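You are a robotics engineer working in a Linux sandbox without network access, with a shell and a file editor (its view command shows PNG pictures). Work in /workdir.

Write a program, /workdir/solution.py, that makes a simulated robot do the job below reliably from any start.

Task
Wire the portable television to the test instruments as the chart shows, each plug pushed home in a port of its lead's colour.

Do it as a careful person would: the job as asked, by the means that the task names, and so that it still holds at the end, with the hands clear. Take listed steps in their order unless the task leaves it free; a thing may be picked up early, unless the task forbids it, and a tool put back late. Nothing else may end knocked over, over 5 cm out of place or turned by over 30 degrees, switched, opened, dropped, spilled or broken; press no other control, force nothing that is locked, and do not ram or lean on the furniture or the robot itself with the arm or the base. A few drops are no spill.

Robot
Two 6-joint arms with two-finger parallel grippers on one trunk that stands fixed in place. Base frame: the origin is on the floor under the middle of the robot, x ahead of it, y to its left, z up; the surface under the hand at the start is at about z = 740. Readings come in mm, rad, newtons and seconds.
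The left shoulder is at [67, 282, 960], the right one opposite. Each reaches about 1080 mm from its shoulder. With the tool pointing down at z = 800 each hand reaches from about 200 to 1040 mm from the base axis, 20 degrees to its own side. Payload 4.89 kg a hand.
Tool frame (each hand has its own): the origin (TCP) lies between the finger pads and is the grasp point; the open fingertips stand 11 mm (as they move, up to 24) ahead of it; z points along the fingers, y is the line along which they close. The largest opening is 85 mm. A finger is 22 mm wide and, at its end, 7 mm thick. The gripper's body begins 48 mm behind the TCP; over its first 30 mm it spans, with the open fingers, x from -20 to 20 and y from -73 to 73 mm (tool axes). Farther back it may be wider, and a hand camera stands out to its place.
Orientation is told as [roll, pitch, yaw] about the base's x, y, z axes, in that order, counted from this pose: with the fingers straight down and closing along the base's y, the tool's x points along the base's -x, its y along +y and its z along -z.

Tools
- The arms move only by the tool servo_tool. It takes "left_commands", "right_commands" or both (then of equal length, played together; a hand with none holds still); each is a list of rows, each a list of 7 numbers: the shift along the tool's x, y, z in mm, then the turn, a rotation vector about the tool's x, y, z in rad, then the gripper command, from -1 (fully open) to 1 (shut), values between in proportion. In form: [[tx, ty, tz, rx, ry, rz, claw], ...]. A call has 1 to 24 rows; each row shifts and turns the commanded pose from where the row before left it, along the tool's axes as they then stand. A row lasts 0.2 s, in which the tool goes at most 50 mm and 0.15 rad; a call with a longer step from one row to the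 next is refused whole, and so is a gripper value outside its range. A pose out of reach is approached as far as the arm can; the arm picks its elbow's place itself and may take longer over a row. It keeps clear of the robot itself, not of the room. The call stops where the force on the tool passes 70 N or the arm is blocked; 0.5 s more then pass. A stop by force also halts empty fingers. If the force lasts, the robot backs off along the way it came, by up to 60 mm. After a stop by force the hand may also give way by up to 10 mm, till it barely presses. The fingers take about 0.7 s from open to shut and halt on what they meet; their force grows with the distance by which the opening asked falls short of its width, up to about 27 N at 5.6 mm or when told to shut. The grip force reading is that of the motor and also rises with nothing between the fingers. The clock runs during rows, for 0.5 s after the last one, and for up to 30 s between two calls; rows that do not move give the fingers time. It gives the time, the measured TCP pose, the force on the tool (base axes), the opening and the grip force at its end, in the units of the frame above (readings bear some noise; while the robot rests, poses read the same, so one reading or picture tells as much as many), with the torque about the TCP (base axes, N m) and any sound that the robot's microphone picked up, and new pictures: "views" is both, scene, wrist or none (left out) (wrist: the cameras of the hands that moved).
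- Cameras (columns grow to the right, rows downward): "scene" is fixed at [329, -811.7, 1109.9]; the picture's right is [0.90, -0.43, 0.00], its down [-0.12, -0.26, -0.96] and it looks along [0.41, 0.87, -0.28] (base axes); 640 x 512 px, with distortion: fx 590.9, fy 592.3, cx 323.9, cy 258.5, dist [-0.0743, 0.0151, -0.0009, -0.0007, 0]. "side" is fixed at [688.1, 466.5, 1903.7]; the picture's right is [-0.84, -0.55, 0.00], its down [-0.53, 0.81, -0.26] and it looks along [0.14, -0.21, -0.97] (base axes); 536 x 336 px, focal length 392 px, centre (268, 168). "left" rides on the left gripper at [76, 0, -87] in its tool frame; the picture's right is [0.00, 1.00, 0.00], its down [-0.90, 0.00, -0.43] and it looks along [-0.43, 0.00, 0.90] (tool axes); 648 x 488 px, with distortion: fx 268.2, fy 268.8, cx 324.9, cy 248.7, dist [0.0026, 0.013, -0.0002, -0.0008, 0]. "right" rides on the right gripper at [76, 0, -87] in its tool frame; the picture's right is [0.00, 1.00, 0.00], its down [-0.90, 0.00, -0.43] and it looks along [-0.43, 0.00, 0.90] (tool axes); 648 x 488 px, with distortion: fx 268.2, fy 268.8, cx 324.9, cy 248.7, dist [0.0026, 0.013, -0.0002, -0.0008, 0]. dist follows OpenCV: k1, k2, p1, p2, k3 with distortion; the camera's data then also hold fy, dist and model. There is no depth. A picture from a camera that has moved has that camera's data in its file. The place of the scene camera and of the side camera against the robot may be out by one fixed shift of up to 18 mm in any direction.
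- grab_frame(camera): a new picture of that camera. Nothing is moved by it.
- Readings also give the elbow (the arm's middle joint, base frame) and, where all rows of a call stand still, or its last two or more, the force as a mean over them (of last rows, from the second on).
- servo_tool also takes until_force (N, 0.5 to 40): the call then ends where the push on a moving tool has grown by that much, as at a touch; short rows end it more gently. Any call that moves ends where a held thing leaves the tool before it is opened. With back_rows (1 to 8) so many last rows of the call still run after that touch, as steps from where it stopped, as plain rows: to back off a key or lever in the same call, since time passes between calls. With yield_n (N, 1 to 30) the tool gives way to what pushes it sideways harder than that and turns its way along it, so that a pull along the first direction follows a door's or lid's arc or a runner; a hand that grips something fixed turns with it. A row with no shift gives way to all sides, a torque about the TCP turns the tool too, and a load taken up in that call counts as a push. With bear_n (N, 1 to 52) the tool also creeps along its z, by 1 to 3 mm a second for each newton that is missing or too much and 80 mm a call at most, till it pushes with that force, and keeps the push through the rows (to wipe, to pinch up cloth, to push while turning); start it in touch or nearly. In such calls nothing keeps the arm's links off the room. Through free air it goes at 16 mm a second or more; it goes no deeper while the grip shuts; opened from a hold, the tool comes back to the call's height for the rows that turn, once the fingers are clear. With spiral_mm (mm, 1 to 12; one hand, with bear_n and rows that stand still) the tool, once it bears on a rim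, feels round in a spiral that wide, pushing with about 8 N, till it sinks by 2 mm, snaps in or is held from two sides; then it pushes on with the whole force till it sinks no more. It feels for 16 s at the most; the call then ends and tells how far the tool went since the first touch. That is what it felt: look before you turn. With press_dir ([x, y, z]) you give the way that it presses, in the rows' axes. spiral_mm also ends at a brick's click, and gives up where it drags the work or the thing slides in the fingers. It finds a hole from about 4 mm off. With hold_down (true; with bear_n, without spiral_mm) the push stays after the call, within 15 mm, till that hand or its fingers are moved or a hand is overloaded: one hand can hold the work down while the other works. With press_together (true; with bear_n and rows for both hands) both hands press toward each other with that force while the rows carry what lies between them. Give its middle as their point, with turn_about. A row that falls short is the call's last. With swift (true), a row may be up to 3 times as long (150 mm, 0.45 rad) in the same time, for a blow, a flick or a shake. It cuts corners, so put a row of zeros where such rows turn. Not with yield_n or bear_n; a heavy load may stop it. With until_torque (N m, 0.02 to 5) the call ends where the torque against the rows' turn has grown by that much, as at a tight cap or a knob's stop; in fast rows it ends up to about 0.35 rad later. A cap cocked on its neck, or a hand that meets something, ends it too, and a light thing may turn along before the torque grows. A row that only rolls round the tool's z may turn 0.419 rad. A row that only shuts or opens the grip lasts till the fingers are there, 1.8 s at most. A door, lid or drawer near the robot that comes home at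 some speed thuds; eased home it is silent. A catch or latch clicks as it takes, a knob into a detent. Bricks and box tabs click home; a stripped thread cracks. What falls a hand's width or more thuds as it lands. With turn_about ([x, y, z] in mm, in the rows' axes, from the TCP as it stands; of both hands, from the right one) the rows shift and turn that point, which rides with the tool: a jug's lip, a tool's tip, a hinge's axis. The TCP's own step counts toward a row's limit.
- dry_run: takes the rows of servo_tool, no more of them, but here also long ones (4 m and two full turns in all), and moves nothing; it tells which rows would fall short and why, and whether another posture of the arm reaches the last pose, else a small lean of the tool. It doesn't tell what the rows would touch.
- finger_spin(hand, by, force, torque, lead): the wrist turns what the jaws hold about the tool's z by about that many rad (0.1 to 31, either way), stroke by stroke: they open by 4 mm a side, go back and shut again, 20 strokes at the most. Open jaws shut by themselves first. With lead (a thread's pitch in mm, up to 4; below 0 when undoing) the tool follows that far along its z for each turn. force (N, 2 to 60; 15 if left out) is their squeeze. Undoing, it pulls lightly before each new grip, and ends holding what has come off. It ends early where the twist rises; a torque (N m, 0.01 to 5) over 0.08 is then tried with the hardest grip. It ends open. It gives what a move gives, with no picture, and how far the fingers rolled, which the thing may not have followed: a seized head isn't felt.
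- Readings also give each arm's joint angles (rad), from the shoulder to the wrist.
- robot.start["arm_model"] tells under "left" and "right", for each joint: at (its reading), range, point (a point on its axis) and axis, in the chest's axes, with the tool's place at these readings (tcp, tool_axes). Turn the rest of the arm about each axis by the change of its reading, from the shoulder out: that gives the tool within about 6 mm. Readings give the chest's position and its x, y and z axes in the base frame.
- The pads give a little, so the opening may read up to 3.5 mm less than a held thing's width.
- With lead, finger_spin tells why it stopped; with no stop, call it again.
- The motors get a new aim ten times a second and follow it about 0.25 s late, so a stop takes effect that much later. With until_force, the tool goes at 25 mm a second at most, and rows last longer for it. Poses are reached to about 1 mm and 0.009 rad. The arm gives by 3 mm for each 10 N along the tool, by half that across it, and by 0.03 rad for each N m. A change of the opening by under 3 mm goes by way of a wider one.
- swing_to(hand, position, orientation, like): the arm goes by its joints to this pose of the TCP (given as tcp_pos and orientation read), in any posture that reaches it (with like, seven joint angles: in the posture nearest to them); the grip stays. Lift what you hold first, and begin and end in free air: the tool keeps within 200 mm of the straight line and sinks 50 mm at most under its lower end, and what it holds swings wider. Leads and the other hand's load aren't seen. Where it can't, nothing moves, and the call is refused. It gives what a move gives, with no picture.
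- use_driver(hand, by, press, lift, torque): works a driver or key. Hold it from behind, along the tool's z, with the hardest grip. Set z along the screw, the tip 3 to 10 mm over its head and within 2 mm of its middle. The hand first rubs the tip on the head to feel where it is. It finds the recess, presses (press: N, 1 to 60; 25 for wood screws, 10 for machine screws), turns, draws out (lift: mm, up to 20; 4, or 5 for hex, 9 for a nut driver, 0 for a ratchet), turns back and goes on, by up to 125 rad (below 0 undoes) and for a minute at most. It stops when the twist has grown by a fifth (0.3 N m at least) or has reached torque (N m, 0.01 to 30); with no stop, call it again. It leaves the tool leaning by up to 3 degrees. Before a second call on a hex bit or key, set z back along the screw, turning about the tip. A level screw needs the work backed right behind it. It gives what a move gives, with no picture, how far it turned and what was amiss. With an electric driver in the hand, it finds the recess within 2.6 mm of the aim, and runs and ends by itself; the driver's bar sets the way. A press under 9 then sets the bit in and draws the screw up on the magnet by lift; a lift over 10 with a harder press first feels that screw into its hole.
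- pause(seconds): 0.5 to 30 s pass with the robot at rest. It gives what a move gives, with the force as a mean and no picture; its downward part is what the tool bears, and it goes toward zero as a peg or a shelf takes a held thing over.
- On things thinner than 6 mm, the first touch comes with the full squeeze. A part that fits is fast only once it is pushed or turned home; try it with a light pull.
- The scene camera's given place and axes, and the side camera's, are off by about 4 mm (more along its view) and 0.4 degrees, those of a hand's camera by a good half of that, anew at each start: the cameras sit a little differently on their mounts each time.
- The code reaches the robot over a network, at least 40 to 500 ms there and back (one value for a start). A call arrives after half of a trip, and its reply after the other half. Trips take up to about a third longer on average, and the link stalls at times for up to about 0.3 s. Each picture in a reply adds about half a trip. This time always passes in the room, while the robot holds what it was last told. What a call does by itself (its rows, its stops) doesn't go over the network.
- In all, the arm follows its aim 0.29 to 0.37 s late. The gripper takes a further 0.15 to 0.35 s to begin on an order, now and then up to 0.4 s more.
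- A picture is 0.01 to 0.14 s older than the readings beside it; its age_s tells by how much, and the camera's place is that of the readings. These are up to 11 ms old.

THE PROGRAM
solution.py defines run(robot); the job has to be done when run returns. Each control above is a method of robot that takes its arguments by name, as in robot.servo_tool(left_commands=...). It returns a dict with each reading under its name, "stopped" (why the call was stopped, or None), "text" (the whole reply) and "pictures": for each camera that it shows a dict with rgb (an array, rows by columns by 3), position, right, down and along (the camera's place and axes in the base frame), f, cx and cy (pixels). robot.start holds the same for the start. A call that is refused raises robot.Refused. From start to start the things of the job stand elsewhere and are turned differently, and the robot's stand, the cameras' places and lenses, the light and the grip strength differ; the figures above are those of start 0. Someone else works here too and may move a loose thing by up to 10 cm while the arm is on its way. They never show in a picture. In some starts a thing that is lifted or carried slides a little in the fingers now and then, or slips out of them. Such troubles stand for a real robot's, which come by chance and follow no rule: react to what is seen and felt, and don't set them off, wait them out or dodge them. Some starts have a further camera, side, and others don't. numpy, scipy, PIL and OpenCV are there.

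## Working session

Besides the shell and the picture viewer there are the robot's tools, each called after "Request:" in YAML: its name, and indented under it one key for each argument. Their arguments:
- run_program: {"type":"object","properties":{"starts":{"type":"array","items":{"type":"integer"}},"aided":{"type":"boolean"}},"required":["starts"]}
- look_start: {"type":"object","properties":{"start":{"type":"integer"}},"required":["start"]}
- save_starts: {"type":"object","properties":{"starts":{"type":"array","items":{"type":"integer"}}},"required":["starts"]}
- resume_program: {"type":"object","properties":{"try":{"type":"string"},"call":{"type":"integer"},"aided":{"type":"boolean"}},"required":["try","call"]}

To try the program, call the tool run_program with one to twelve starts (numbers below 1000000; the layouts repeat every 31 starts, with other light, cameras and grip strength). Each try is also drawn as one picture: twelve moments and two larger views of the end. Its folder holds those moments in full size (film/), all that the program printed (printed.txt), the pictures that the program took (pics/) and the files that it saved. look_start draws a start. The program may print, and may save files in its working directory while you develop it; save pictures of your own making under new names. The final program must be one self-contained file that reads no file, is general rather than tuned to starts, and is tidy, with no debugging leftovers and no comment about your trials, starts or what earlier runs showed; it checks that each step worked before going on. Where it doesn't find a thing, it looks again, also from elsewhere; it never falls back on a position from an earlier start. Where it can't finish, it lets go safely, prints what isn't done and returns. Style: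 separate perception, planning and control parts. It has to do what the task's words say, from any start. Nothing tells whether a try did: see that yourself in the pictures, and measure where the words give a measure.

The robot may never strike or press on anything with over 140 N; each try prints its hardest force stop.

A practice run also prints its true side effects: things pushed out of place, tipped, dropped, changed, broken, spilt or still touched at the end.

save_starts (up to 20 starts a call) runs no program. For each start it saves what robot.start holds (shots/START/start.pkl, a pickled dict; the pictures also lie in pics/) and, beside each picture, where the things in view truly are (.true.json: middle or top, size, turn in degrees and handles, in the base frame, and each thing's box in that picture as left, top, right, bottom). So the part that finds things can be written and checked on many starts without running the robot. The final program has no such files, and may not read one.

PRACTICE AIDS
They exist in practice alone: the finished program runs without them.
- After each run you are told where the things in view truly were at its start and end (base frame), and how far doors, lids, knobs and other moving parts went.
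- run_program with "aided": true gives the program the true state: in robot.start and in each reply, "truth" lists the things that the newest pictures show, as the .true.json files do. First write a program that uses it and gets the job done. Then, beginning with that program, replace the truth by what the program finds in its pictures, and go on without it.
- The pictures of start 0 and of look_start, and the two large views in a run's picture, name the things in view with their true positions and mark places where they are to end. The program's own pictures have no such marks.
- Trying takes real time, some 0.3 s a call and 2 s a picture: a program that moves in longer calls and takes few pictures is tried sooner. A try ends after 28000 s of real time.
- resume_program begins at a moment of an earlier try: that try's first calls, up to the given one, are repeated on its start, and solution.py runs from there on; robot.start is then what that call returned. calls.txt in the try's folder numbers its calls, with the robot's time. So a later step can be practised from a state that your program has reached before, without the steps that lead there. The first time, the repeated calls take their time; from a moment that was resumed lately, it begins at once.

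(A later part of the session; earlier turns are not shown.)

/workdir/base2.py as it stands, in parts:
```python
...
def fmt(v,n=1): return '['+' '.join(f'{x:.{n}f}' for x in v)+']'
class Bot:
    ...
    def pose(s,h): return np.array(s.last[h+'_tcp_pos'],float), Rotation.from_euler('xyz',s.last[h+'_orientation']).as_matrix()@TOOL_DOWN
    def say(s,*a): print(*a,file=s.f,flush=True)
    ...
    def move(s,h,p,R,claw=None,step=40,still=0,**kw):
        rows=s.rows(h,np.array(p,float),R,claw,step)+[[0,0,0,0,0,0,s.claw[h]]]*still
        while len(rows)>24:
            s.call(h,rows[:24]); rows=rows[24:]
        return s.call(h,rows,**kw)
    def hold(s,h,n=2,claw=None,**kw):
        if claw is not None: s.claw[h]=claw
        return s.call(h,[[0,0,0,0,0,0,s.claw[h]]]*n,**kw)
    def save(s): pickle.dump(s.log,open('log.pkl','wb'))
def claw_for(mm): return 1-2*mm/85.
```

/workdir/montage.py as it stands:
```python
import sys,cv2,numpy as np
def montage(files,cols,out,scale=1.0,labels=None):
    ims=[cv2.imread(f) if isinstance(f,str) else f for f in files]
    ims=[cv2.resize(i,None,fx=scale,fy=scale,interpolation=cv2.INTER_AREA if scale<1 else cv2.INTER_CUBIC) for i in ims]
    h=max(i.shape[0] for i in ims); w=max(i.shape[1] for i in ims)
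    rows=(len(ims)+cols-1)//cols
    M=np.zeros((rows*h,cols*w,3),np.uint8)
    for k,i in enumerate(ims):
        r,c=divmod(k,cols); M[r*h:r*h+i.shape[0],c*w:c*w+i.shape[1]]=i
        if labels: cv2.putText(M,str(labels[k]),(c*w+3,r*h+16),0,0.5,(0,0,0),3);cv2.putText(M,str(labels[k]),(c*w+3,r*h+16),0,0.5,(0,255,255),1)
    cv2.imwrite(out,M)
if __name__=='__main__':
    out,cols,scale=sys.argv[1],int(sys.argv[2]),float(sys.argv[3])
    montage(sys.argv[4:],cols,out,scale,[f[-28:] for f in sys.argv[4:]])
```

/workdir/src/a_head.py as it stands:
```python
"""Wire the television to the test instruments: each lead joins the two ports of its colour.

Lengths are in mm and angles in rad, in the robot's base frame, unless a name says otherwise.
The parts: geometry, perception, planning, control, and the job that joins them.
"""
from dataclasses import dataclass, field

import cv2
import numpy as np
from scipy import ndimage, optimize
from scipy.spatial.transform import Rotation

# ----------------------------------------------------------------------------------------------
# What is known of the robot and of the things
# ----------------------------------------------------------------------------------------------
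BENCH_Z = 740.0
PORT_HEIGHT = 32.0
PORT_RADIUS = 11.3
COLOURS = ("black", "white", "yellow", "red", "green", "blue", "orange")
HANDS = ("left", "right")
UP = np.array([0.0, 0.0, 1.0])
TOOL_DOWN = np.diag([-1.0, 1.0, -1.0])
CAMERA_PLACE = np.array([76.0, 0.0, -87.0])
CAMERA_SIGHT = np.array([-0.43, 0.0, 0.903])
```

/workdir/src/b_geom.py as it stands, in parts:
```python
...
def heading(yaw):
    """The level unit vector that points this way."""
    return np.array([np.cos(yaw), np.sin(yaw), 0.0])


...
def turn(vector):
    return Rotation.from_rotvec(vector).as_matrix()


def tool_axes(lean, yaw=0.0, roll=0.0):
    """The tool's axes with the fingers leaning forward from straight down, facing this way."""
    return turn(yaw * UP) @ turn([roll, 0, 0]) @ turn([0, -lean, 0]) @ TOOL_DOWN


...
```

View /workdir/v/a.png

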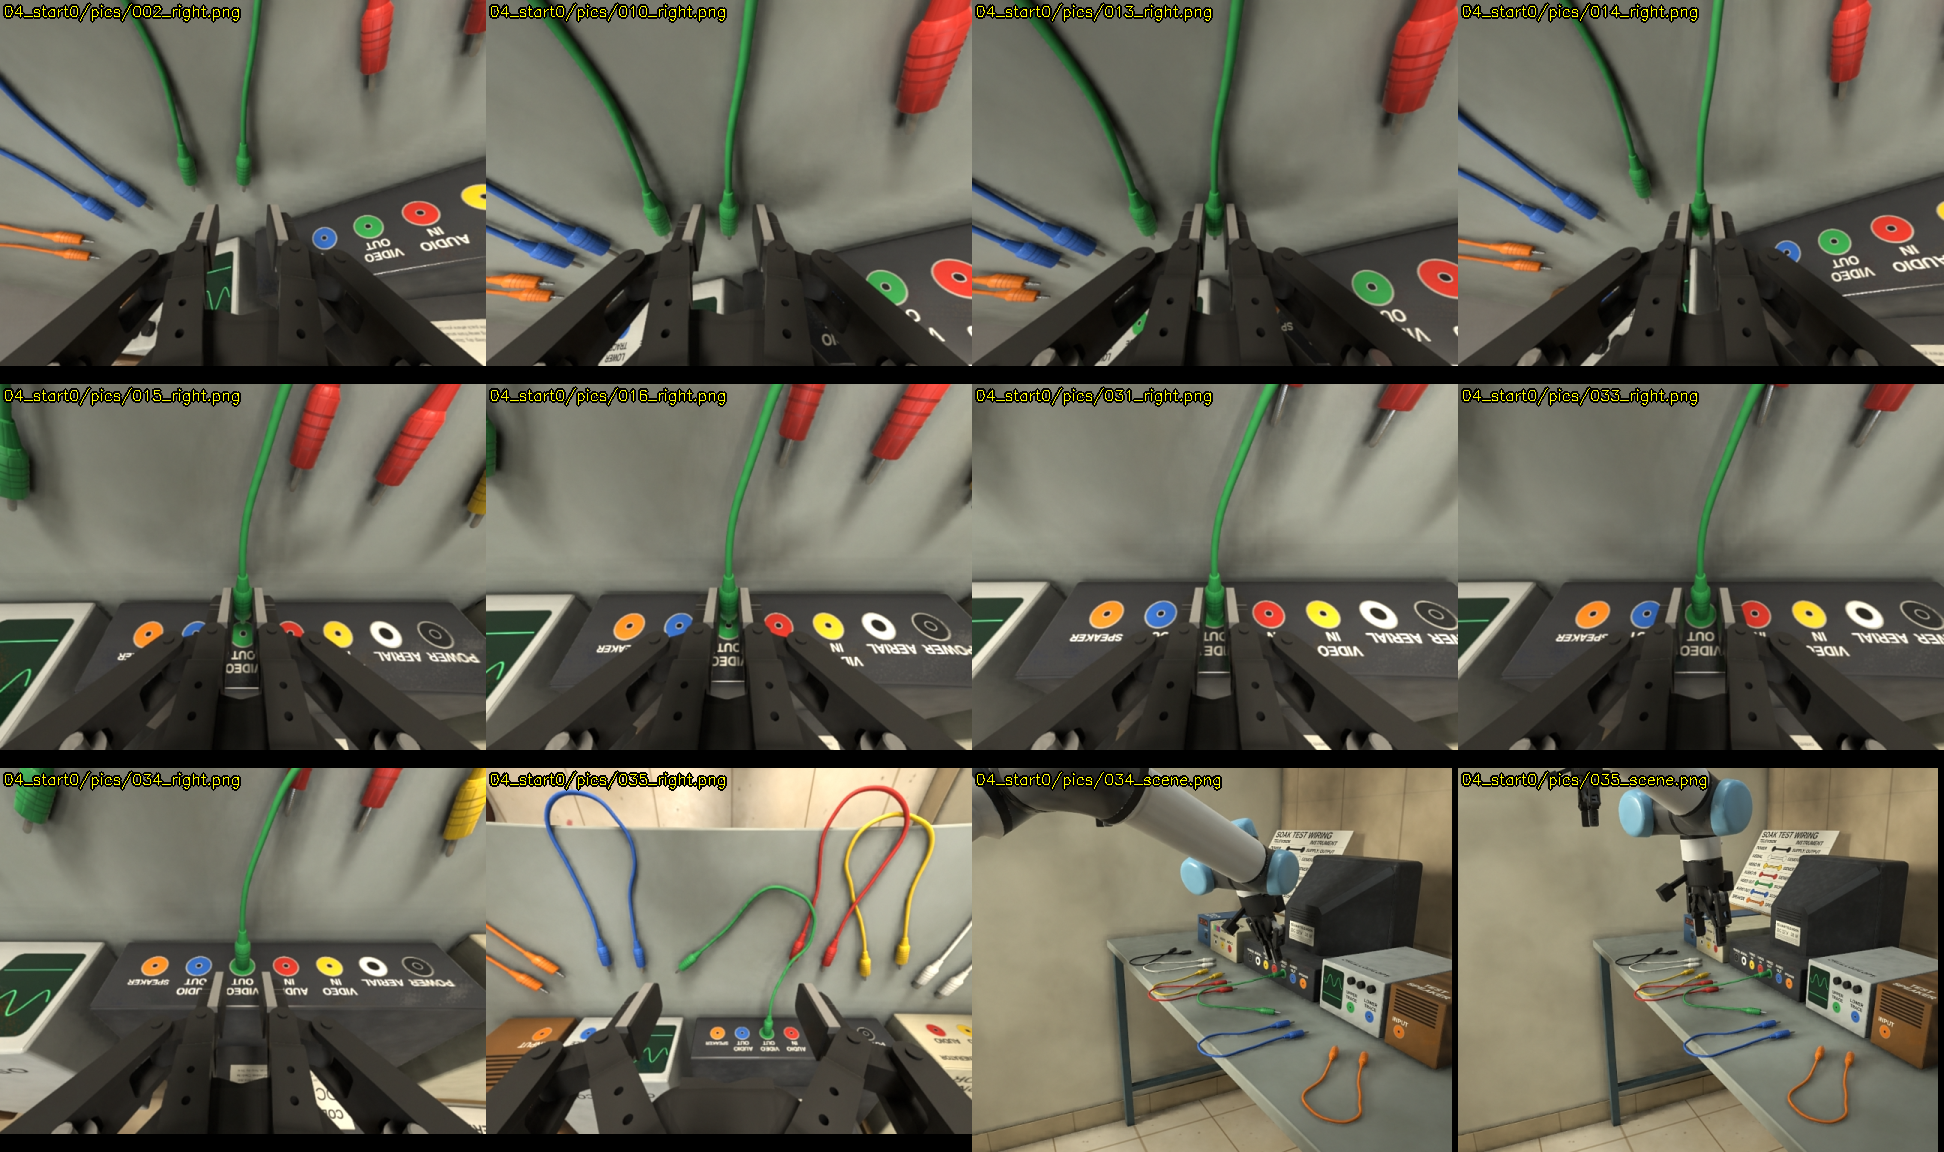

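```bash
cd /workdir; ls -l --time-style=full-iso runs/*/log.pkl runs/*/solution.py runs/*/pics/000_left.png | awk '{print $7,$9}'; python3 - <<'E'
import cv2
from montage import montage
d='runs/004_start0/pics/'
ims=[cv2.imread(d+f'{k:03d}_right.png')[235:355,280:365] for k in (10,13,14,15,16,31)]
montage(ims,6,'v/a.png',3.8)
E
```

```text
03:05:14.162478888 runs/002_start0/log.pkl
00:00:00.000000000 runs/002_start0/pics/000_left.png
03:04:42.350269159 runs/002_start0/solution.py
03:09:30.082491123 runs/003_start0/log.pkl
00:00:00.000000000 runs/003_start0/pics/000_left.png
03:08:18.574605388 runs/003_start0/solution.py
03:09:28.530491049 runs/003_start10/log.pkl
00:00:00.000000000 runs/003_start10/pics/000_left.png
03:08:17.788841227 runs/003_start10/solution.py
03:09:33.050491265 runs/003_start4/log.pkl
00:00:00.000000000 runs/003_start4/pics/000_left.png
03:08:19.709238759 runs/003_start4/solution.py
03:14:43.014506083 runs/004_start0/log.pkl
00:00:00.000000000 runs/004_start0/pics/000_left.png
03:13:29.725327838 runs/004_start0/solution.py
```

View /workdir/v/a.png

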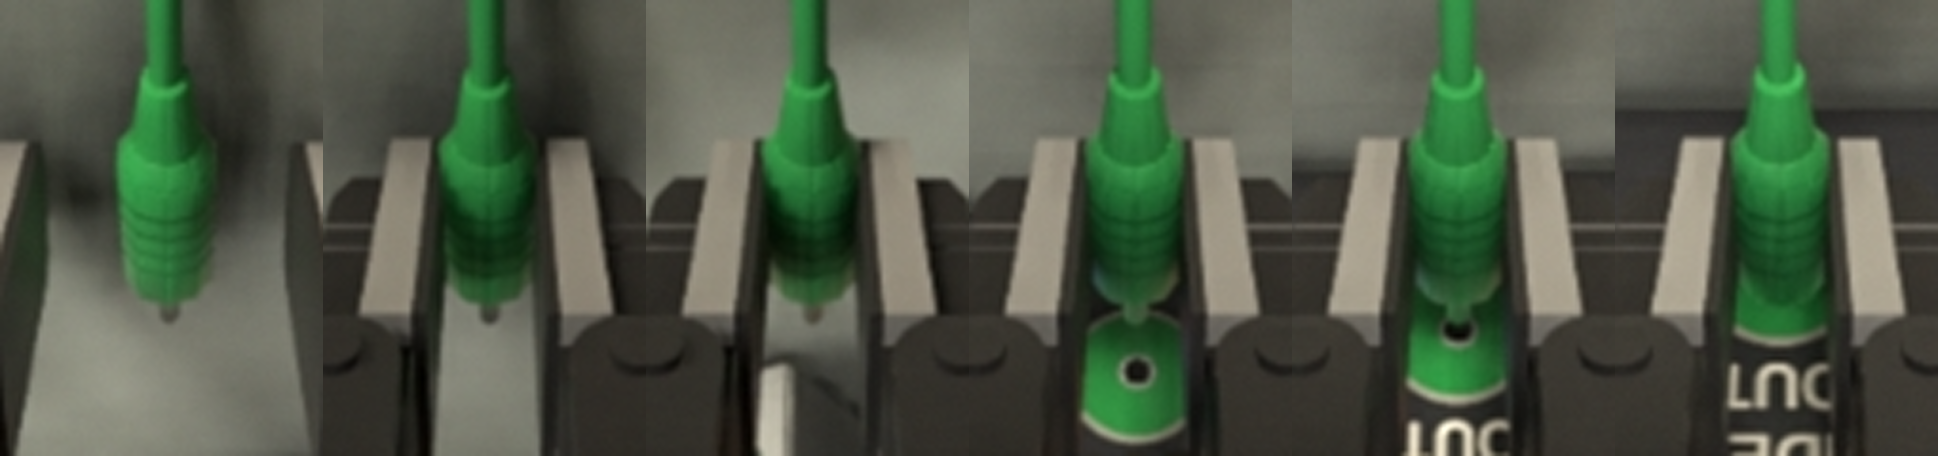

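```bash
cd /workdir; cat src/a_head.py src/b_geom.py base2.py > solution.py; cat >> solution.py <<'E'
def trial(b,h,name,c,yaw,pin,port):
    b.watch=name+' plug'
    lean=np.radians(20); yaw=np.radians(yaw); c=np.array(c)
    R=tool_axes(lean,yaw); half=(30+pin)/2
    body=c-heading(yaw)*(-half+pin+16)
    tip=np.array([body[0],body[1],740+1.0+11*np.sin(lean)])
    tcp=tip-R[:,2]*23.5
    b.move(h,tcp+UP*50,R,claw_for(26),still=1,views='wrist')
    b.move(h,tcp,R,step=15,still=1)
    b.hold(h,1,claw=1,tag='shut',views='wrist')
    off=R.T@(c+heading(yaw)*half-b.pose(h)[0])
    b.move(h,b.cmd[h][0]+UP*35,R,step=15,views='wrist',tag='lift')
    port=np.array(port); R=tool_axes(lean,0); X=heading(0)
    at=port-R@off
    b.move(h,at-15*X,R,step=20,still=2,views='wrist',tag='pre')
    for dy,dz in ((0,0),(0,1.5),(0,2.5),(0,-1.5),(0,-2.5),(1.5,0),(-2.5,0),(0,4)):
        d=np.array([0,dy,dz])
        b.move(h,at-3*X+d,R,step=10,still=1,tag=f'try {dy} {dz}')
        b.move(h,at+(pin+8)*X+d,R,step=2,until_force=20,tag='push',views='wrist' if dz in (0,4) and dy==0 else 'none')
        b.cmd[h]=(b.pose(h)[0],R)
        b.say('   depth',fmt(b.pose(h)[0]-at))
        if dy==dz==0:
            for k in range(5): b.move(h,b.cmd[h][0]-X*1.2,R,still=2,tag='pull')
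        b.move(h,at-5*X+d,R,step=5,tag='out')
        b.cmd[h]=(b.pose(h)[0],R)
    d=np.array([0,1,3.5])
    b.move(h,at-1.5*X+d,R,step=10,still=1,tag='spiral')
    b.hold(h,2,bear_n=18,spiral_mm=5,press_dir=[float(x) for x in R.T@X],views='wrist')
    b.say('   depth',fmt(b.pose(h)[0]-at))
    b.cmd[h]=(b.pose(h)[0],R)
    b.hold(h,2)
    b.hold(h,1,claw=claw_for(22),tag='open')
    b.move(h,b.cmd[h][0]+np.array([-15,0,60]),R,step=15,still=1,views='wrist',tag='up')
def run(robot):
    b=Bot(robot)
    trial(b,'right','green',[797,-67,746.5],-31,13,[886.3,10.7,776])
    b.move('right',[600,-300,950],tool_axes(0))
    trial(b,'left','white',[817,280,746.5],-14,9,[875.3,357,776])
    trial(b,'left','black',[793,384,746.5],2,8,[886.3,166.7,776])
    b.save()
E
```

```text
(no output)
```

Request:
run_program:
  starts: [0]
  aided: true

```text
start 0: the program ran to its end; ended at 228 s after 118 calls; force stops 0; side effects: none; picture: runs/005_start0/film.png
truly, at the start (base frame, mm): black test lead middle [676.0, 376.0, 745.0]; black plug middle [762.0, 424.0, 747.0], turned 128.0 degrees; black plug middle [793.0, 384.0, 746.0], turned 92.0 degrees; white test lead middle [698.0, 287.0, 743.0]; white plug middle [817.0, 280.0, 746.0], turned -104.0 degrees; white plug middle [797.0, 236.0, 746.0], turned -103.0 degrees; yellow test lead middle [665.0, 129.0, 743.0]; yellow plug middle [763.0, 190.0, 746.0], turned -72.0 degrees; yellow plug middle [783.0, 147.0, 746.0], turned -70.0 degrees; red test lead middle [649.0, 83.0, 744.0]; red plug middle [766.0, 88.0, 747.0], turned -96.0 degrees; red plug middle [758.0, 42.0, 746.0], turned -100.0 degrees; green test lead middle [687.0, -29.0, 743.0]; green plug middle [797.0, -67.0, 746.0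], turned -121.0 degrees; green plug middle [773.0, -108.0, 746.0], turned -121.0 degrees; blue test lead middle [653.0, -193.0, 743.0]
truly, at the end (base frame, mm): black test lead middle [676.0, 376.0, 744.0]; black plug middle [763.0, 424.0, 748.0], turned 128.0 degrees; black plug middle [792.0, 383.0, 747.0], turned 90.0 degrees; white test lead middle [729.0, 337.0, 752.0]; white plug middle [859.0, 357.0, 775.0], turned -90.0 degrees; white plug middle [801.0, 233.0, 747.0], turned -127.0 degrees; yellow test lead middle [665.0, 129.0, 743.0]; yellow plug middle [763.0, 190.0, 746.0], turned -72.0 degrees; yellow plug middle [783.0, 147.0, 746.0], turned -70.0 degrees; red test lead middle [649.0, 83.0, 745.0]; red plug middle [766.0, 89.0, 747.0], turned -96.0 degrees; red plug middle [758.0, 42.0, 747.0], turned -100.0 degrees; green test lead middle [735.0, 6.0, 753.0]; green plug middle [877.0, 11.0, 776.0], turned -90.0 degrees; green plug middle [775.0, -112.0, 747.0], turned -141.0 degrees; blue test lead middle [653.0, -193.0, 743.0]
```

```bash
cd /workdir; d=$(ls -d runs/* | tail -1); python3 - $d <<'E'
import sys,re
for l in open(sys.argv[1]+'/log.txt'):
    l=re.sub(r'\["stopped.*?"\]','',l); l=re.sub(r'stopped in row \d+ \(\w+ hand\): the force on the tool changed by as much as was asked; the commanded pose now lies on the row.s line, as far along as the tool got','STOP',l)
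    t=re.findall(r"\('\w+', \[([\d.-]+), ([\d.-]+), ([\d.-]+)\], ([\d.-]+), (\d+)\)",l); l=re.sub(r"\[\('.*",'',l).strip()
    t=max(t,key=lambda x:float(x[2])) if t else ''
    w=l.split()
    if w[1]=='try': print(' '.join(w[1:4]),end=' '); continue
    if w[1]=='out' and 'heard' not in l: continue
    l=re.sub(r' t [\d.]+ \[[^\]]*\]','',l) if w[1] in('push','out') else l
    if w[1] in ('lift','pre','up','open'): continue
    print(l,' '.join(x.replace('.0','') for x in t),end='\n' if w[1]!='push' else ' ')
E
```

```text
1  r t 2.7 [783.0 -59.0 816.8] e [-0.7 -0.0 -0.0] [-0 -2 0] F [0.5 0.2 0.9] o 26.1 0.0 797 -67 746 -121 90
2  r t 4.5 [783.6 -58.8 766.7] e [-0.1 0.2 -0.1] [-0 -2 0] F [0.2 0.0 -0.7] o 26.1 0.0 797 -67 746 -121 90
3 shut r t 5.9 [783.6 -58.8 766.7] e [-0.1 0.2 -0.1] [-0 -2 0] F [0.7 -0.6 0.1] o 12.9 26.5 797 -67 747 -121 90
try 0 0 7 push r e [-7.4 0.1 -0.2] [-5 9 -5] F [-0.1 -0.7 0.3] o 12.9 26.8 STOP ['heard: snap', "STOP"] 877 11 776 -90 90 depth [13.6 0.1 -0.2] 
8 pull r t 15.3 [862.4 10.8 795.8] e [0.9 -0.1 -0.2] [-2 -4 -6] F [3.4 -0.2 -1.2] o 12.9 26.7 877 11 776 -90 91
9 pull r t 16.7 [862.3 10.7 795.9] e [2.0 -0.2 -0.1] [-0 -7 -3] F [7.4 1.2 -1.8] o 12.9 26.6 877 11 776 -90 90
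10 pull r t 18.0 [861.9 10.8 796.2] e [2.8 -0.1 0.2] [-0 -7 -5] F [8.6 1.5 -2.7] o 12.9 26.6 877 11 776 -90 90
11 pull r t 19.3 [859.8 10.5 796.4] e [1.9 -0.4 0.4] [2 -9 -3] F [8.7 1.7 -1.2] o 12.9 27.2 875 11 776 -90 89
12 pull r t 20.6 [859.3 10.6 796.4] e [2.6 -0.3 0.4] [-0 -10 -5] F [9.1 0.3 -1.4] o 12.9 26.8 874 11 776 -90 89
13 out r e [0.3 0.9 0.7] [-0 -4 -3] F [0.3 -0.4 -0.6] o 12.9 26.7  ['heard: pop'] 859 12 776 -90 89
try 0 1.5 15 push r e [-6.6 0.1 -1.6] [0 7 -5] F [-0.3 0.0 -0.4] o 12.9 27.2 STOP ['heard: snap', "STOP"] 878 11 776 -90 90 depth [14.4 0.1 -0.1] 
16 out r e [0.8 -0.6 1.5] [-3 -2 4] F [0.5 -1.0 -0.5] o 12.9 27.0  ['heard: pop'] 859 10 779 -90 89
try 0 2.5 18 push r e [-6.0 -0.0 -2.3] [-2 19 1] F [-18.3 -4.2 0.2] o 12.9 27.3  ['heard: snap'] 878 11 776 -90 90 depth [15.0 -0.0 0.2] 
19 out r e [5.6 0.6 3.5] [4 0 3] F [-1.7 -0.5 0.1] o 12.9 26.6  ['heard: pop'] 864 11 782 -90 87
try 0 -1.5 21 push r e [-19.7 -0.3 -2.1] [2 8 1] F [-1.4 0.7 -0.3] o 12.9 26.7 STOP 864 11 772 -90 87 depth [1.3 -0.3 -3.6] 
try 0 -2.5 24 push r e [-19.5 0.7 0.0] [-3 8 -1] F [-0.6 -0.3 -1.4] o 12.9 26.6 STOP 864 11 773 -91 88 depth [1.5 0.7 -2.5] 
try 1.5 0 27 push r e [-18.6 -0.1 0.2] [0 5 -5] F [-2.7 -1.9 1.0] o 12.9 26.7 STOP 864 12 776 -91 88 depth [2.4 1.4 0.2] 
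try -2.5 0 30 push r e [-19.2 0.2 -1.1] [-3 9 2] F [-2.1 -0.3 0.0] o 12.9 26.9 STOP 864 8 775 -90 88 depth [1.8 -2.3 -1.1] 
try 0 4 33 push r e [-19.1 -0.0 -0.6] [-0 7 2] F [-2.0 -0.2 0.8] o 12.9 26.4 STOP 864 11 779 -90 89 depth [1.9 -0.0 3.4] 
35 spiral r t 57.2 [847.3 11.6 799.9] e [-0.3 -0.2 0.2] [-0 5 2] F [0.3 0.7 -1.0] o 12.9 26.6 860 12 780 -90 89
36  r t 64.8 [866.3 10.7 797.8] e [18.7 -1.1 -1.9] [-7 87 -4] F [-2.9 0.6 -0.1] o 12.9 26.9 stopped in row 2 (right hand): it sank and bears again, or is held from two sides; the commanded pose is now the measured one ['the right tool went since the first touch: [15.1, -1.4, -1.8]', 'heard: snap', 'stopped in row 2 (right hand): it sank and bears again, or is held from two sides; the commanded pose is now the measured one'] 877 11 777 -90 87
depth [17.2 -0.1 1.6] 
37  r t 65.9 [866.3 10.7 797.7] e [0.0 0.0 -0.1] [-7 85 -2] F [-0.4 0.2 0.4] o 12.9 26.4 877 11 777 -90 87
40  r t 72.6 [613.9 -297.6 975.4] e [13.9 2.4 25.4] [-3 84 0] F [0.3 0.3 -0.3] o 22.3 0.0 877 11 776 -90 89
41  l t 75.5 [803.9 283.4 816.9] e [0.0 0.1 0.1] [-1 2 -0] F [-0.4 0.5 0.9] o 26.1 0.1 817 280 746 -104 90
42  l t 77.3 [803.3 282.7 767.6] e [-0.6 -0.6 0.8] [-1 2 -0] F [0.9 -0.4 0.4] o 26.1 0.1 817 280 746 -104 90
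43 shut l t 78.8 [803.3 282.7 767.4] e [-0.6 -0.6 0.6] [-1 2 -0] F [0.3 0.4 -0.8] o 12.9 27.1 817 279 747 -104 90
try 0 0 47 push l e [-6.7 0.7 -0.7] [-0 14 4] F [1.9 1.2 0.0] o 12.9 27.3 STOP ['heard: snap', "STOP"] 865 357 776 -90 91 depth [10.3 0.7 -0.7] 
48 pull l t 87.8 [851.7 357.1 795.8] e [0.7 0.1 -0.4] [1 -4 -2] F [4.5 2.6 -2.5] o 12.9 26.6 864 357 776 -90 92
49 pull l t 89.1 [851.4 357.2 795.9] e [1.6 0.2 -0.3] [2 -7 -1] F [8.9 3.2 -2.5] o 12.9 26.8 864 357 776 -90 92
50 pull l t 90.5 [850.6 357.2 796.6] e [2.0 0.2 0.4] [2 -7 -1] F [7.4 2.1 -3.2] o 12.9 26.5 864 357 776 -90 90
51 pull l t 91.8 [849.7 357.1 796.5] e [2.3 0.1 0.3] [2 -7 -3] F [9.0 0.9 -3.1] o 12.9 26.6 863 357 776 -90 90
52 pull l t 93.1 [848.9 357.2 796.5] e [2.7 0.2 0.3] [2 -7 -3] F [9.5 0.4 -3.2] o 12.9 27.0 862 357 776 -90 89
53 out l e [-0.6 -0.6 1.0] [-0 -1 -3] F [0.1 -0.3 -0.3] o 12.9 26.4  ['heard: pop'] 849 356 777 -90 89
try 0 1.5 55 push l e [-6.3 0.9 -2.0] [2 12 2] F [-0.6 1.0 -2.7] o 12.9 26.3 STOP ['heard: snap', "STOP"] 865 357 776 -90 89 depth [10.7 0.9 -0.5] 
56 out l e [-0.2 -1.2 2.0] [5 0 2] F [0.2 -0.5 -0.2] o 12.9 26.9  ['heard: pop'] 849 355 779 -90 85
try 0 2.5 58 push l e [-5.4 0.7 -2.6] [3 16 5] F [-0.3 0.3 -2.8] o 12.9 27.6 STOP ['heard: snap', "STOP"] 865 357 776 -90 89 depth [11.6 0.7 -0.1] 
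59 out l e [-0.1 -0.6 2.9] [4 -2 -2] F [0.5 0.2 -0.4] o 12.9 27.1  ['heard: pop'] 848 356 781 -90 85
try 0 -1.5 61 push l e [-15.6 -0.5 -0.5] [0 12 -3] F [-1.3 0.5 -0.9] o 12.9 26.6 STOP 855 356 774 -90 84 depth [1.4 -0.5 -2.0] 
try 0 -2.5 64 push l e [-15.6 -0.9 0.1] [5 7 -3] F [-2.6 0.3 -0.5] o 12.9 27.0 STOP 855 356 773 -90 84 depth [1.4 -0.9 -2.4] 
try 1.5 0 67 push l e [-15.3 -0.4 -0.4] [-2 14 -1] F [-2.7 0.6 -0.2] o 12.9 26.8 STOP 855 357 775 -90 84 depth [1.7 1.1 -0.4] 
try -2.5 0 70 push l e [-15.5 0.5 -0.9] [0 14 -2] F [-2.0 -0.7 -1.0] o 12.9 27.2 STOP 855 354 775 -90 84 depth [1.5 -2.0 -0.9] 
try 0 4 73 push l e [-6.1 0.5 -1.5] [2 18 1] F [-18.8 2.5 1.5] o 12.9 26.8  ['heard: snap'] 864 357 778 -90 83 depth [10.9 0.5 2.5] 
74 out l e [5.5 -0.6 1.1] [0 0 -1] F [-0.4 -0.2 -0.2] o 12.9 26.8  ['heard: pop'] 854 356 781 -90 84
75 spiral l t 129.5 [841.1 357.3 800.1] e [0.7 -0.0 -0.3] [0 0 -1] F [0.1 1.4 -0.2] o 12.9 26.8 853 357 779 -90 84
76  l t 136.5 [852.7 357.2 802.8] e [12.3 -0.1 2.4] [-3 155 -4] F [-1.7 0.1 0.1] o 12.9 26.6 stopped in row 2 (left hand): it sank and bears again, or is held from two sides; the commanded pose is now the measured one ['the left tool went since the first touch: [6.5, 0.2, 3.0]', 'stopped in row 2 (left hand): it sank and bears again, or is held from two sides; the commanded pose is now the measured one'] 861 357 780 -91 76
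depth [10.8 0.9 5.9] 
77  l t 137.7 [852.7 357.2 802.8] e [0.0 0.0 0.0] [-3 155 -4] F [-1.2 0.5 -0.4] o 12.9 26.9 861 357 780 -91 76
80  l t 142.3 [783.9 383.8 826.8] e [3.9 0.3 10.0] [-8 156 -5] F [-0.1 -1.3 -0.2] o 26.1 0.0 763 424 747 127 94
81  l t 144.1 [776.2 383.9 778.6] e [-3.8 0.4 11.8] [-8 155 -6] F [-0.2 0.4 1.0] o 25.8 0.1 762 424 748 128 97
82 shut l t 145.7 [776.2 383.9 778.5] e [-3.8 0.4 11.7] [-8 155 -6] F [0.3 1.0 -0.1] o 0.1 21.6 763 424 748 128 94
try 0 0 86 push l e [-0.2 -0.4 -1.2] [-4 154 -3] F [-0.1 -0.1 0.0] o 0.1 21.8 763 424 748 128 94 depth [15.8 -0.4 -1.2] 
87 pull l t 156.1 [865.4 167.3 806.9] e [0.3 0.5 0.1] [-3 152 -2] F [-0.5 -0.1 -0.2] o 0.1 21.6 763 424 748 128 94
88 pull l t 157.5 [864.0 166.8 806.9] e [0.1 0.0 0.1] [-3 152 -2] F [0.5 -0.3 0.3] o 0.1 21.3 763 424 748 128 94
89 pull l t 158.8 [863.2 167.3 806.8] e [0.5 0.5 0.0] [-3 152 -2] F [0.0 -0.1 0.0] o 0.1 21.8 763 424 748 128 94
90 pull l t 160.1 [862.0 166.8 807.9] e [0.5 0.0 1.1] [-3 152 -2] F [-0.2 -0.1 0.4] o 0.1 21.8 763 424 748 128 94
91 pull l t 161.5 [861.2 167.4 808.0] e [0.9 0.6 1.2] [-3 152 -2] F [-0.6 0.9 -0.3] o 0.1 21.5 763 424 748 128 94
try 0 1.5 94 push l e [-0.9 -0.9 -2.8] [-4 154 -3] F [-0.8 0.4 -0.5] o 0.1 21.7 763 424 748 128 94 depth [15.1 -0.9 -1.3] 
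try 0 2.5 97 push l e [-0.2 -0.1 -2.5] [-4 153 -3] F [0.4 -0.4 -0.2] o 0.1 21.9 763 424 748 128 94 depth [15.8 -0.1 0.0] 
try 0 -1.5 100 push l e [-1.6 -0.3 -3.6] [-3 153 -3] F [-0.6 0.1 -0.6] o 0.1 21.5 763 424 748 128 94 depth [14.4 -0.3 -5.1] 
try 0 -2.5 103 push l e [-1.1 0.0 -2.8] [-4 153 -3] F [-0.7 0.7 -1.0] o 0.1 22.1 763 424 748 128 94 depth [14.9 0.0 -5.3] 
try 1.5 0 106 push l e [0.2 -0.3 -3.3] [-4 153 -3] F [-0.5 0.5 -0.7] o 0.1 21.8 763 424 748 128 94 depth [16.2 1.2 -3.3] 
try -2.5 0 109 push l e [-0.2 -0.1 -3.5] [-3 154 -3] F [-0.3 -0.1 -0.9] o 0.1 21.8 763 424 748 128 94 depth [15.8 -2.6 -3.5] 
try 0 4 112 push l e [0.4 -0.7 -2.4] [-3 152 -3] F [0.6 0.5 -0.1] o 0.1 22.0 763 424 748 128 94 depth [16.4 -0.7 1.6] 
114 spiral l t 203.0 [848.0 168.5 810.7] e [-1.0 0.3 -0.8] [-3 154 -3] F [0.0 -0.1 -0.3] o 0.1 21.5 763 424 748 128 94
115  l t 222.7 [871.2 178.9 805.8] e [22.2 10.7 -5.7] [50 225 -6] F [-9.0 -3.8 -0.7] o 0.1 16.6  ['the left tool went since the first touch: [1.5, 10.7, -1.2]'] 763 424 748 128 94
depth [20.7 11.7 -2.2] 
116  l t 223.9 [871.2 178.9 805.8] e [0.0 0.0 0.0] [50 225 -6] F [-7.1 -4.3 -1.4] o 0.1 16.9 763 424 748 128 94
```

```bash
cd /workdir; cat src/a_head.py src/b_geom.py base2.py > solution.py; cat >> solution.py <<'E'
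def view(b,h,target,dist,lean,yaw=0,roll=0,tag=''):
    R=tool_axes(*np.radians([lean,yaw,roll]))
    d=R@turn([0,0.07,0])@CAMERA_SIGHT
    b.move(h,np.array(target)-d*dist-R@CAMERA_PLACE,R,claw=claw_for(26),still=1,views='wrist',tag=tag)
def cam(b,h,place,lean,tag=''):
    R=tool_axes(np.radians(lean))
    b.move(h,np.array(place)-R@CAMERA_PLACE,R,claw=claw_for(26),still=1,views='wrist',tag=tag)
def run(robot):
    b=Bot(robot)
    b.move('left',[500,400,1020],tool_axes(0))
    for h,s in (('right',-1),('left',1)):
        y0=30
        for d in (350,200,50): view(b,h,[885,y0+s*d,776],270,32,tag='scan')
        view(b,h,[885,y0+s*50,776],230,30,-s*35,tag='cal')
        view(b,h,[885,y0+s*300,776],230,30,-s*35,tag='cal')
        view(b,h,[885,y0+s*360,776],230,30,s*30,tag='cal')
        view(b,h,[885,y0+s*120,776],230,30,s*35,tag='cal')
        cam(b,h,[740,y0+s*80,990],0,tag='bench')
        cam(b,h,[690,y0+s*190,960],15,tag='bench')
        cam(b,h,[740,y0+s*300,990],0,tag='bench')
        b.move(h,[810,y0+s*(360 if s>0 else 200),817],tool_axes(np.radians(20)),still=1,views='wrist',tag='look')
        b.move(h,[800,y0+s*(230 if s>0 else 100),817],tool_axes(np.radians(20)),still=1,views='wrist',tag='look')
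        if s<0: b.move(h,[500,s*400,1020],tool_axes(0))
    b.save()
E
```

```text
(no output)
```

Request:
run_program:
  starts: [1,2,4,6,8,9,12,15]
  aided: true

```text
start 1: the program ran to its end; ended at 52 s after 26 calls; force stops 0; side effects: none; picture: runs/006_start1/film.png
truly, at the start (base frame, mm): black test lead middle [730.0, 302.0, 743.0]; black plug middle [836.0, 346.0, 746.0], turned -80.0 degrees; black plug middle [845.0, 299.0, 746.0], turned -80.0 degrees; white test lead middle [679.0, 191.0, 743.0]; white plug middle [788.0, 231.0, 746.0], turned -82.0 degrees; white plug middle [794.0, 183.0, 746.0], turned -82.0 degrees; yellow test lead middle [681.0, 61.0, 744.0]; yellow plug middle [789.0, 124.0, 746.0], turned -68.0 degrees; yellow plug middle [789.0, 76.0, 746.0], turned -68.0 degrees; red test lead middle [664.0, 6.0, 745.0]; red plug middle [793.0, -3.0, 746.0], turned -98.0 degrees; red plug middle [756.0, -42.0, 746.0], turned -102.0 degrees; green test lead middle [630.0, -49.0, 742.0]; green plug middle [737.0, -92.0, 746.0], turned -123.0 degrees; green plug middle [714.0, -132.0, 746.0], turned -124.0 degrees; blue test lead middle [620.0, -227.0, 741.0]
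truly, at the end (base frame, mm): black test lead middle [730.0, 302.0, 743.0]; black plug middle [836.0, 346.0, 746.0], turned -80.0 degrees; black plug middle [845.0, 299.0, 746.0], turned -80.0 degrees; white test lead middle [679.0, 191.0, 743.0]; white plug middle [788.0, 231.0, 746.0], turned -82.0 degrees; white plug middle [794.0, 183.0, 746.0], turned -82.0 degrees; yellow test lead middle [681.0, 61.0, 744.0]; yellow plug middle [789.0, 124.0, 746.0], turned -68.0 degrees; yellow plug middle [789.0, 76.0, 746.0], turned -68.0 degrees; red test lead middle [664.0, 6.0, 745.0]; red plug middle [793.0, -3.0, 746.0], turned -98.0 degrees; red plug middle [756.0, -42.0, 746.0], turned -102.0 degrees; green test lead middle [630.0, -49.0, 742.0]; green plug middle [737.0, -92.0, 746.0], turned -123.0 degrees; green plug middle [714.0, -132.0, 746.0], turned -124.0 degrees; blue test lead middle [620.0, -227.0, 741.0]

start 2: the program ran to its end; ended at 55 s after 26 calls; force stops 0; side effects: none; picture: runs/006_start2/film.png
truly, at the start (base frame, mm): black test lead middle [735.0, 341.0, 743.0]; black plug middle [814.0, 424.0, 746.0], turned -54.0 degrees; black plug middle [841.0, 383.0, 746.0], turned -57.0 degrees; white test lead middle [681.0, 301.0, 744.0]; white plug middle [794.0, 285.0, 747.0], turned -105.0 degrees; white plug middle [781.0, 243.0, 746.0], turned -108.0 degrees; yellow test lead middle [686.0, 125.0, 743.0]; yellow plug middle [791.0, 177.0, 746.0], turned -75.0 degrees; yellow plug middle [803.0, 130.0, 746.0], turned -75.0 degrees; red test lead middle [686.0, 8.0, 743.0]; red plug middle [776.0, 68.0, 746.0], turned -72.0 degrees; red plug middle [810.0, 27.0, 746.0], turned -75.0 degrees; green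 test lead middle [696.0, -38.0, 745.0]; green plug middle [805.0, -80.0, 746.0], turned -122.0 degrees; green plug middle [781.0, -118.0, 746.0], turned -124.0 degrees; blue test lead middle [683.0, -196.0, 743.0]
truly, at the end (base frame, mm): black test lead middle [735.0, 341.0, 743.0]; black plug middle [814.0, 424.0, 746.0], turned -54.0 degrees; black plug middle [841.0, 383.0, 746.0], turned -57.0 degrees; white test lead middle [681.0, 301.0, 744.0]; white plug middle [794.0, 285.0, 747.0], turned -105.0 degrees; white plug middle [781.0, 243.0, 746.0], turned -108.0 degrees; yellow test lead middle [686.0, 125.0, 743.0]; yellow plug middle [791.0, 177.0, 746.0], turned -75.0 degrees; yellow plug middle [803.0, 130.0, 746.0], turned -75.0 degrees; red test lead middle [686.0, 8.0, 743.0]; red plug middle [776.0, 68.0, 746.0], turned -72.0 degrees; red plug middle [810.0, 27.0, 746.0], turned -75.0 degrees; green test lead middle [696.0, -38.0, 745.0]; green plug middle [805.0, -80.0, 746.0], turned -122.0 degrees; green plug middle [781.0, -118.0, 746.0], turned -124.0 degrees; blue test lead middle [683.0, -196.0, 743.0]

start 4: the program ran to its end; ended at 61 s after 26 calls; force stops 0; side effects: none; picture: runs/006_start4/film.png
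truly, at the start (base frame, mm): black test lead middle [702.0, 345.0, 743.0]; black plug middle [815.0, 369.0, 746.0], turned -90.0 degrees; black plug middle [815.0, 321.0, 746.0], turned -90.0 degrees; white test lead middle [686.0, 263.0, 743.0]; white plug middle [799.0, 285.0, 746.0], turned -91.0 degrees; white plug middle [798.0, 237.0, 746.0], turned -91.0 degrees; yellow test lead middle [688.0, 74.0, 744.0]; yellow plug middle [767.0, 153.0, 746.0], turned -59.0 degrees; yellow plug middle [797.0, 123.0, 747.0], turned -53.0 degrees; red test lead middle [701.0, 52.0, 744.0]; red plug middle [817.0, 77.0, 746.0], turned -89.0 degrees; red plug middle [813.0, 28.0, 746.0], turned -91.0 degrees; green test lead middle [721.0, -39.0, 743.0]; green plug middle [837.0, -26.0, 746.0], turned -95.0 degrees; green plug middle [832.0, -73.0, 746.0], turned -95.0 degrees; blue test lead middle [691.0, -271.0, 743.0]
truly, at the end (base frame, mm): black test lead middle [702.0, 345.0, 743.0]; black plug middle [815.0, 369.0, 746.0], turned -90.0 degrees; black plug middle [815.0, 321.0, 746.0], turned -90.0 degrees; white test lead middle [686.0, 263.0, 743.0]; white plug middle [799.0, 285.0, 746.0], turned -91.0 degrees; white plug middle [798.0, 237.0, 746.0], turned -91.0 degrees; yellow test lead middle [688.0, 74.0, 744.0]; yellow plug middle [767.0, 153.0, 746.0], turned -59.0 degrees; yellow plug middle [797.0, 123.0, 747.0], turned -53.0 degrees; red test lead middle [701.0, 52.0, 744.0]; red plug middle [817.0, 77.0, 746.0], turned -89.0 degrees; red plug middle [813.0, 28.0, 746.0], turned -91.0 degrees; green test lead middle [721.0, -39.0, 743.0]; green plug middle [837.0, -26.0, 746.0], turned -95.0 degrees; green plug middle [832.0, -73.0, 746.0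], turned -95.0 degrees; blue test lead middle [691.0, -271.0, 743.0]

start 6: the program ran to its end; ended at 59 s after 26 calls; force stops 0; side effects: none; picture: runs/006_start6/film.png
truly, at the start (base frame, mm): black test lead middle [698.0, 317.0, 743.0]; black plug middle [795.0, 380.0, 746.0], turned -69.0 degrees; black plug middle [812.0, 335.0, 746.0], turned -69.0 degrees; white test lead middle [703.0, 206.0, 743.0]; white plug middle [803.0, 264.0, 746.0], turned -71.0 degrees; white plug middle [818.0, 219.0, 746.0], turned -71.0 degrees; yellow test lead middle [631.0, 149.0, 743.0]; yellow plug middle [764.0, 163.0, 747.0], turned -86.0 degrees; yellow plug middle [719.0, 89.0, 746.0], turned -105.0 degrees; red test lead middle [719.0, 31.0, 743.0]; red plug middle [835.0, -8.0, 746.0], turned -116.0 degrees; red plug middle [805.0, -38.0, 746.0], turned -118.0 degrees; green test lead middle [629.0, -125.0, 744.0]; green plug middle [739.0, -79.0, 746.0], turned -79.0 degrees; green plug middle [744.0, -129.0, 747.0], turned -81.0 degrees; blue test lead middle [679.0, -173.0, 743.0]
truly, at the end (base frame, mm): black test lead middle [698.0, 317.0, 743.0]; black plug middle [795.0, 380.0, 746.0], turned -69.0 degrees; black plug middle [812.0, 335.0, 746.0], turned -69.0 degrees; white test lead middle [703.0, 206.0, 743.0]; white plug middle [803.0, 264.0, 746.0], turned -71.0 degrees; white plug middle [818.0, 219.0, 746.0], turned -71.0 degrees; yellow test lead middle [631.0, 149.0, 743.0]; yellow plug middle [764.0, 163.0, 747.0], turned -86.0 degrees; yellow plug middle [719.0, 89.0, 746.0], turned -105.0 degrees; red test lead middle [719.0, 31.0, 743.0]; red plug middle [835.0, -8.0, 746.0], turned -116.0 degrees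; red plug middle [805.0, -38.0, 746.0], turned -118.0 degrees; green test lead middle [629.0, -125.0, 744.0]; green plug middle [739.0, -79.0, 746.0], turned -79.0 degrees; green plug middle [744.0, -129.0, 747.0], turned -81.0 degrees; blue test lead middle [679.0, -173.0, 743.0]

start 8: the program ran to its end; ended at 58 s after 26 calls; force stops 0; side effects: none; picture: runs/006_start8/film.png
truly, at the start (base frame, mm): black test lead middle [709.0, 418.0, 743.0]; black plug middle [822.0, 437.0, 746.0], turned -92.0 degrees; black plug middle [820.0, 389.0, 746.0], turned -92.0 degrees; white test lead middle [714.0, 254.0, 743.0]; white plug middle [828.0, 266.0, 746.0], turned -96.0 degrees; white plug middle [823.0, 218.0, 746.0], turned -96.0 degrees; yellow test lead middle [700.0, 62.0, 743.0]; yellow plug middle [788.0, 125.0, 746.0], turned -52.0 degrees; yellow plug middle [817.0, 87.0, 746.0], turned -52.0 degrees; red test lead middle [642.0, -15.0, 743.0]; red plug middle [752.0, 26.0, 746.0], turned -81.0 degrees; red plug middle [759.0, -21.0, 746.0], turned -81.0 degrees; green test lead middle [723.0, -66.0, 743.0]; green plug middle [841.0, -43.0, 746.0], turned -104.0 degrees; green plug middle [830.0, -90.0, 746.0], turned -104.0 degrees; blue test lead middle [702.0, -222.0, 743.0]
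truly, at the end (base frame, mm): black test lead middle [709.0, 418.0, 743.0]; black plug middle [822.0, 437.0, 746.0], turned -92.0 degrees; black plug middle [820.0, 389.0, 746.0], turned -92.0 degrees; white test lead middle [714.0, 254.0, 743.0]; white plug middle [828.0, 266.0, 746.0], turned -96.0 degrees; white plug middle [823.0, 218.0, 746.0], turned -96.0 degrees; yellow test lead middle [700.0, 62.0, 743.0]; yellow plug middle [788.0, 125.0, 746.0], turned -52.0 degrees; yellow plug middle [817.0, 87.0, 746.0], turned -52.0 degrees; red test lead middle [642.0, -15.0, 743.0]; red plug middle [752.0, 26.0, 746.0], turned -81.0 degrees; red plug middle [759.0, -21.0, 746.0], turned -81.0 degrees; green test lead middle [723.0, -66.0, 743.0]; green plug middle [841.0, -43.0, 746.0], turned -104.0 degrees; green plug middle [830.0, -90.0, 746.0], turned -104.0 degrees; blue test lead middle [702.0, -222.0, 743.0]

start 9: the program ran to its end; ended at 57 s after 26 calls; force stops 0; side effects: none; picture: runs/006_start9/film.png
truly, at the start (base frame, mm): black test lead middle [730.0, 371.0, 743.0]; black plug middle [841.0, 401.0, 746.0], turned -87.0 degrees; black plug middle [843.0, 353.0, 746.0], turned -87.0 degrees; white test lead middle [664.0, 257.0, 743.0]; white plug middle [779.0, 278.0, 746.0], turned -90.0 degrees; white plug middle [774.0, 229.0, 746.0], turned -91.0 degrees; yellow test lead middle [707.0, 162.0, 743.0]; yellow plug middle [822.0, 183.0, 746.0], turned -90.0 degrees; yellow plug middle [822.0, 141.0, 746.0], turned -89.0 degrees; red test lead middle [653.0, 10.0, 744.0]; red plug middle [771.0, 38.0, 746.0], turned -88.0 degrees; red plug middle [763.0, -23.0, 749.0], turned -93.0 degrees; green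 test lead middle [711.0, -39.0, 743.0]; green plug middle [825.0, -62.0, 746.0], turned -113.0 degrees; green plug middle [807.0, -106.0, 746.0], turned -114.0 degrees; blue test lead middle [656.0, -155.0, 743.0]
truly, at the end (base frame, mm): black test lead middle [730.0, 371.0, 743.0]; black plug middle [841.0, 401.0, 746.0], turned -87.0 degrees; black plug middle [843.0, 353.0, 746.0], turned -87.0 degrees; white test lead middle [664.0, 257.0, 743.0]; white plug middle [779.0, 278.0, 746.0], turned -90.0 degrees; white plug middle [774.0, 229.0, 746.0], turned -91.0 degrees; yellow test lead middle [707.0, 162.0, 743.0]; yellow plug middle [822.0, 183.0, 746.0], turned -90.0 degrees; yellow plug middle [822.0, 141.0, 746.0], turned -89.0 degrees; red test lead middle [653.0, 10.0, 744.0]; red plug middle [771.0, 38.0, 746.0], turned -88.0 degrees; red plug middle [763.0, -23.0, 749.0], turned -93.0 degrees; green test lead middle [711.0, -39.0, 743.0]; green plug middle [825.0, -62.0, 746.0], turned -113.0 degrees; green plug middle [807.0, -106.0, 746.0], turned -114.0 degrees; blue test lead middle [656.0, -155.0, 743.0]

start 12: the program ran to its end; ended at 57 s after 26 calls; force stops 0; side effects: none; picture: runs/006_start12/film.png
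truly, at the start (base frame, mm): black test lead middle [705.0, 370.0, 743.0]; black plug middle [819.0, 380.0, 746.0], turned -97.0 degrees; black plug middle [814.0, 333.0, 746.0], turned -97.0 degrees; white test lead middle [701.0, 169.0, 743.0]; white plug middle [805.0, 219.0, 746.0], turned -76.0 degrees; white plug middle [816.0, 173.0, 746.0], turned -75.0 degrees; yellow test lead middle [694.0, 136.0, 745.0]; yellow plug middle [802.0, 59.0, 746.0], turned -130.0 degrees; yellow plug middle [752.0, 57.0, 746.0], turned -125.0 degrees; red test lead middle [668.0, -25.0, 743.0]; red plug middle [784.0, -40.0, 746.0], turned -109.0 degrees; red plug middle [768.0, -85.0, 746.0], turned -109.0 degrees; green test lead middle [691.0, -126.0, 743.0]; green plug middle [807.0, -131.0, 746.0], turned -104.0 degrees; green plug middle [796.0, -178.0, 746.0], turned -104.0 degrees; blue test lead middle [639.0, -307.0, 744.0]
truly, at the end (base frame, mm): black test lead middle [705.0, 370.0, 743.0]; black plug middle [819.0, 380.0, 746.0], turned -97.0 degrees; black plug middle [814.0, 333.0, 746.0], turned -97.0 degrees; white test lead middle [701.0, 169.0, 743.0]; white plug middle [805.0, 219.0, 746.0], turned -76.0 degrees; white plug middle [816.0, 173.0, 746.0], turned -75.0 degrees; yellow test lead middle [694.0, 136.0, 745.0]; yellow plug middle [802.0, 59.0, 746.0], turned -130.0 degrees; yellow plug middle [752.0, 57.0, 746.0], turned -125.0 degrees; red test lead middle [668.0, -25.0, 743.0]; red plug middle [784.0, -40.0, 746.0], turned -109.0 degrees; red plug middle [768.0, -85.0, 746.0], turned -109.0 degrees; green test lead middle [691.0, -126.0, 743.0]; green plug middle [807.0, -131.0, 746.0], turned -104.0 degrees; green plug middle [796.0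, -178.0, 746.0], turned -104.0 degrees; blue test lead middle [639.0, -307.0, 744.0]

start 15: the program ran to its end; ended at 56 s after 26 calls; force stops 0; side effects: none; picture: runs/006_start15/film.png
truly, at the start (base frame, mm): black test lead middle [713.0, 300.0, 743.0]; black plug middle [780.0, 386.0, 746.0], turned -56.0 degrees; black plug middle [828.0, 345.0, 746.0], turned -56.0 degrees; white test lead middle [719.0, 275.0, 745.0]; white plug middle [840.0, 274.0, 747.0], turned -96.0 degrees; white plug middle [817.0, 228.0, 746.0], turned -102.0 degrees; yellow test lead middle [680.0, 108.0, 743.0]; yellow plug middle [787.0, 156.0, 746.0], turned -78.0 degrees; yellow plug middle [797.0, 109.0, 746.0], turned -78.0 degrees; red test lead middle [703.0, 4.0, 743.0]; red plug middle [819.0, 18.0, 746.0], turned -95.0 degrees; red plug middle [814.0, -30.0, 746.0], turned -95.0 degrees; green test lead middle [699.0, -167.0, 743.0]; green plug middle [783.0, -85.0, 746.0], turned -58.0 degrees; green plug middle [809.0, -126.0, 746.0], turned -58.0 degrees; blue test lead middle [717.0, -294.0, 743.0]
truly, at the end (base frame, mm): black test lead middle [713.0, 300.0, 743.0]; black plug middle [780.0, 386.0, 746.0], turned -56.0 degrees; black plug middle [828.0, 345.0, 746.0], turned -56.0 degrees; white test lead middle [719.0, 275.0, 745.0]; white plug middle [840.0, 274.0, 747.0], turned -96.0 degrees; white plug middle [817.0, 228.0, 746.0], turned -102.0 degrees; yellow test lead middle [680.0, 108.0, 743.0]; yellow plug middle [787.0, 156.0, 746.0], turned -78.0 degrees; yellow plug middle [797.0, 109.0, 746.0], turned -78.0 degrees; red test lead middle [703.0, 4.0, 743.0]; red plug middle [819.0, 18.0, 746.0],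 turned -95.0 degrees; red plug middle [814.0, -30.0, 746.0], turned -95.0 degrees; green test lead middle [699.0, -167.0, 743.0]; green plug middle [783.0, -85.0, 746.0], turned -58.0 degrees; green plug middle [809.0, -126.0, 746.0], turned -58.0 degrees; blue test lead middle [717.0, -294.0, 743.0]
```

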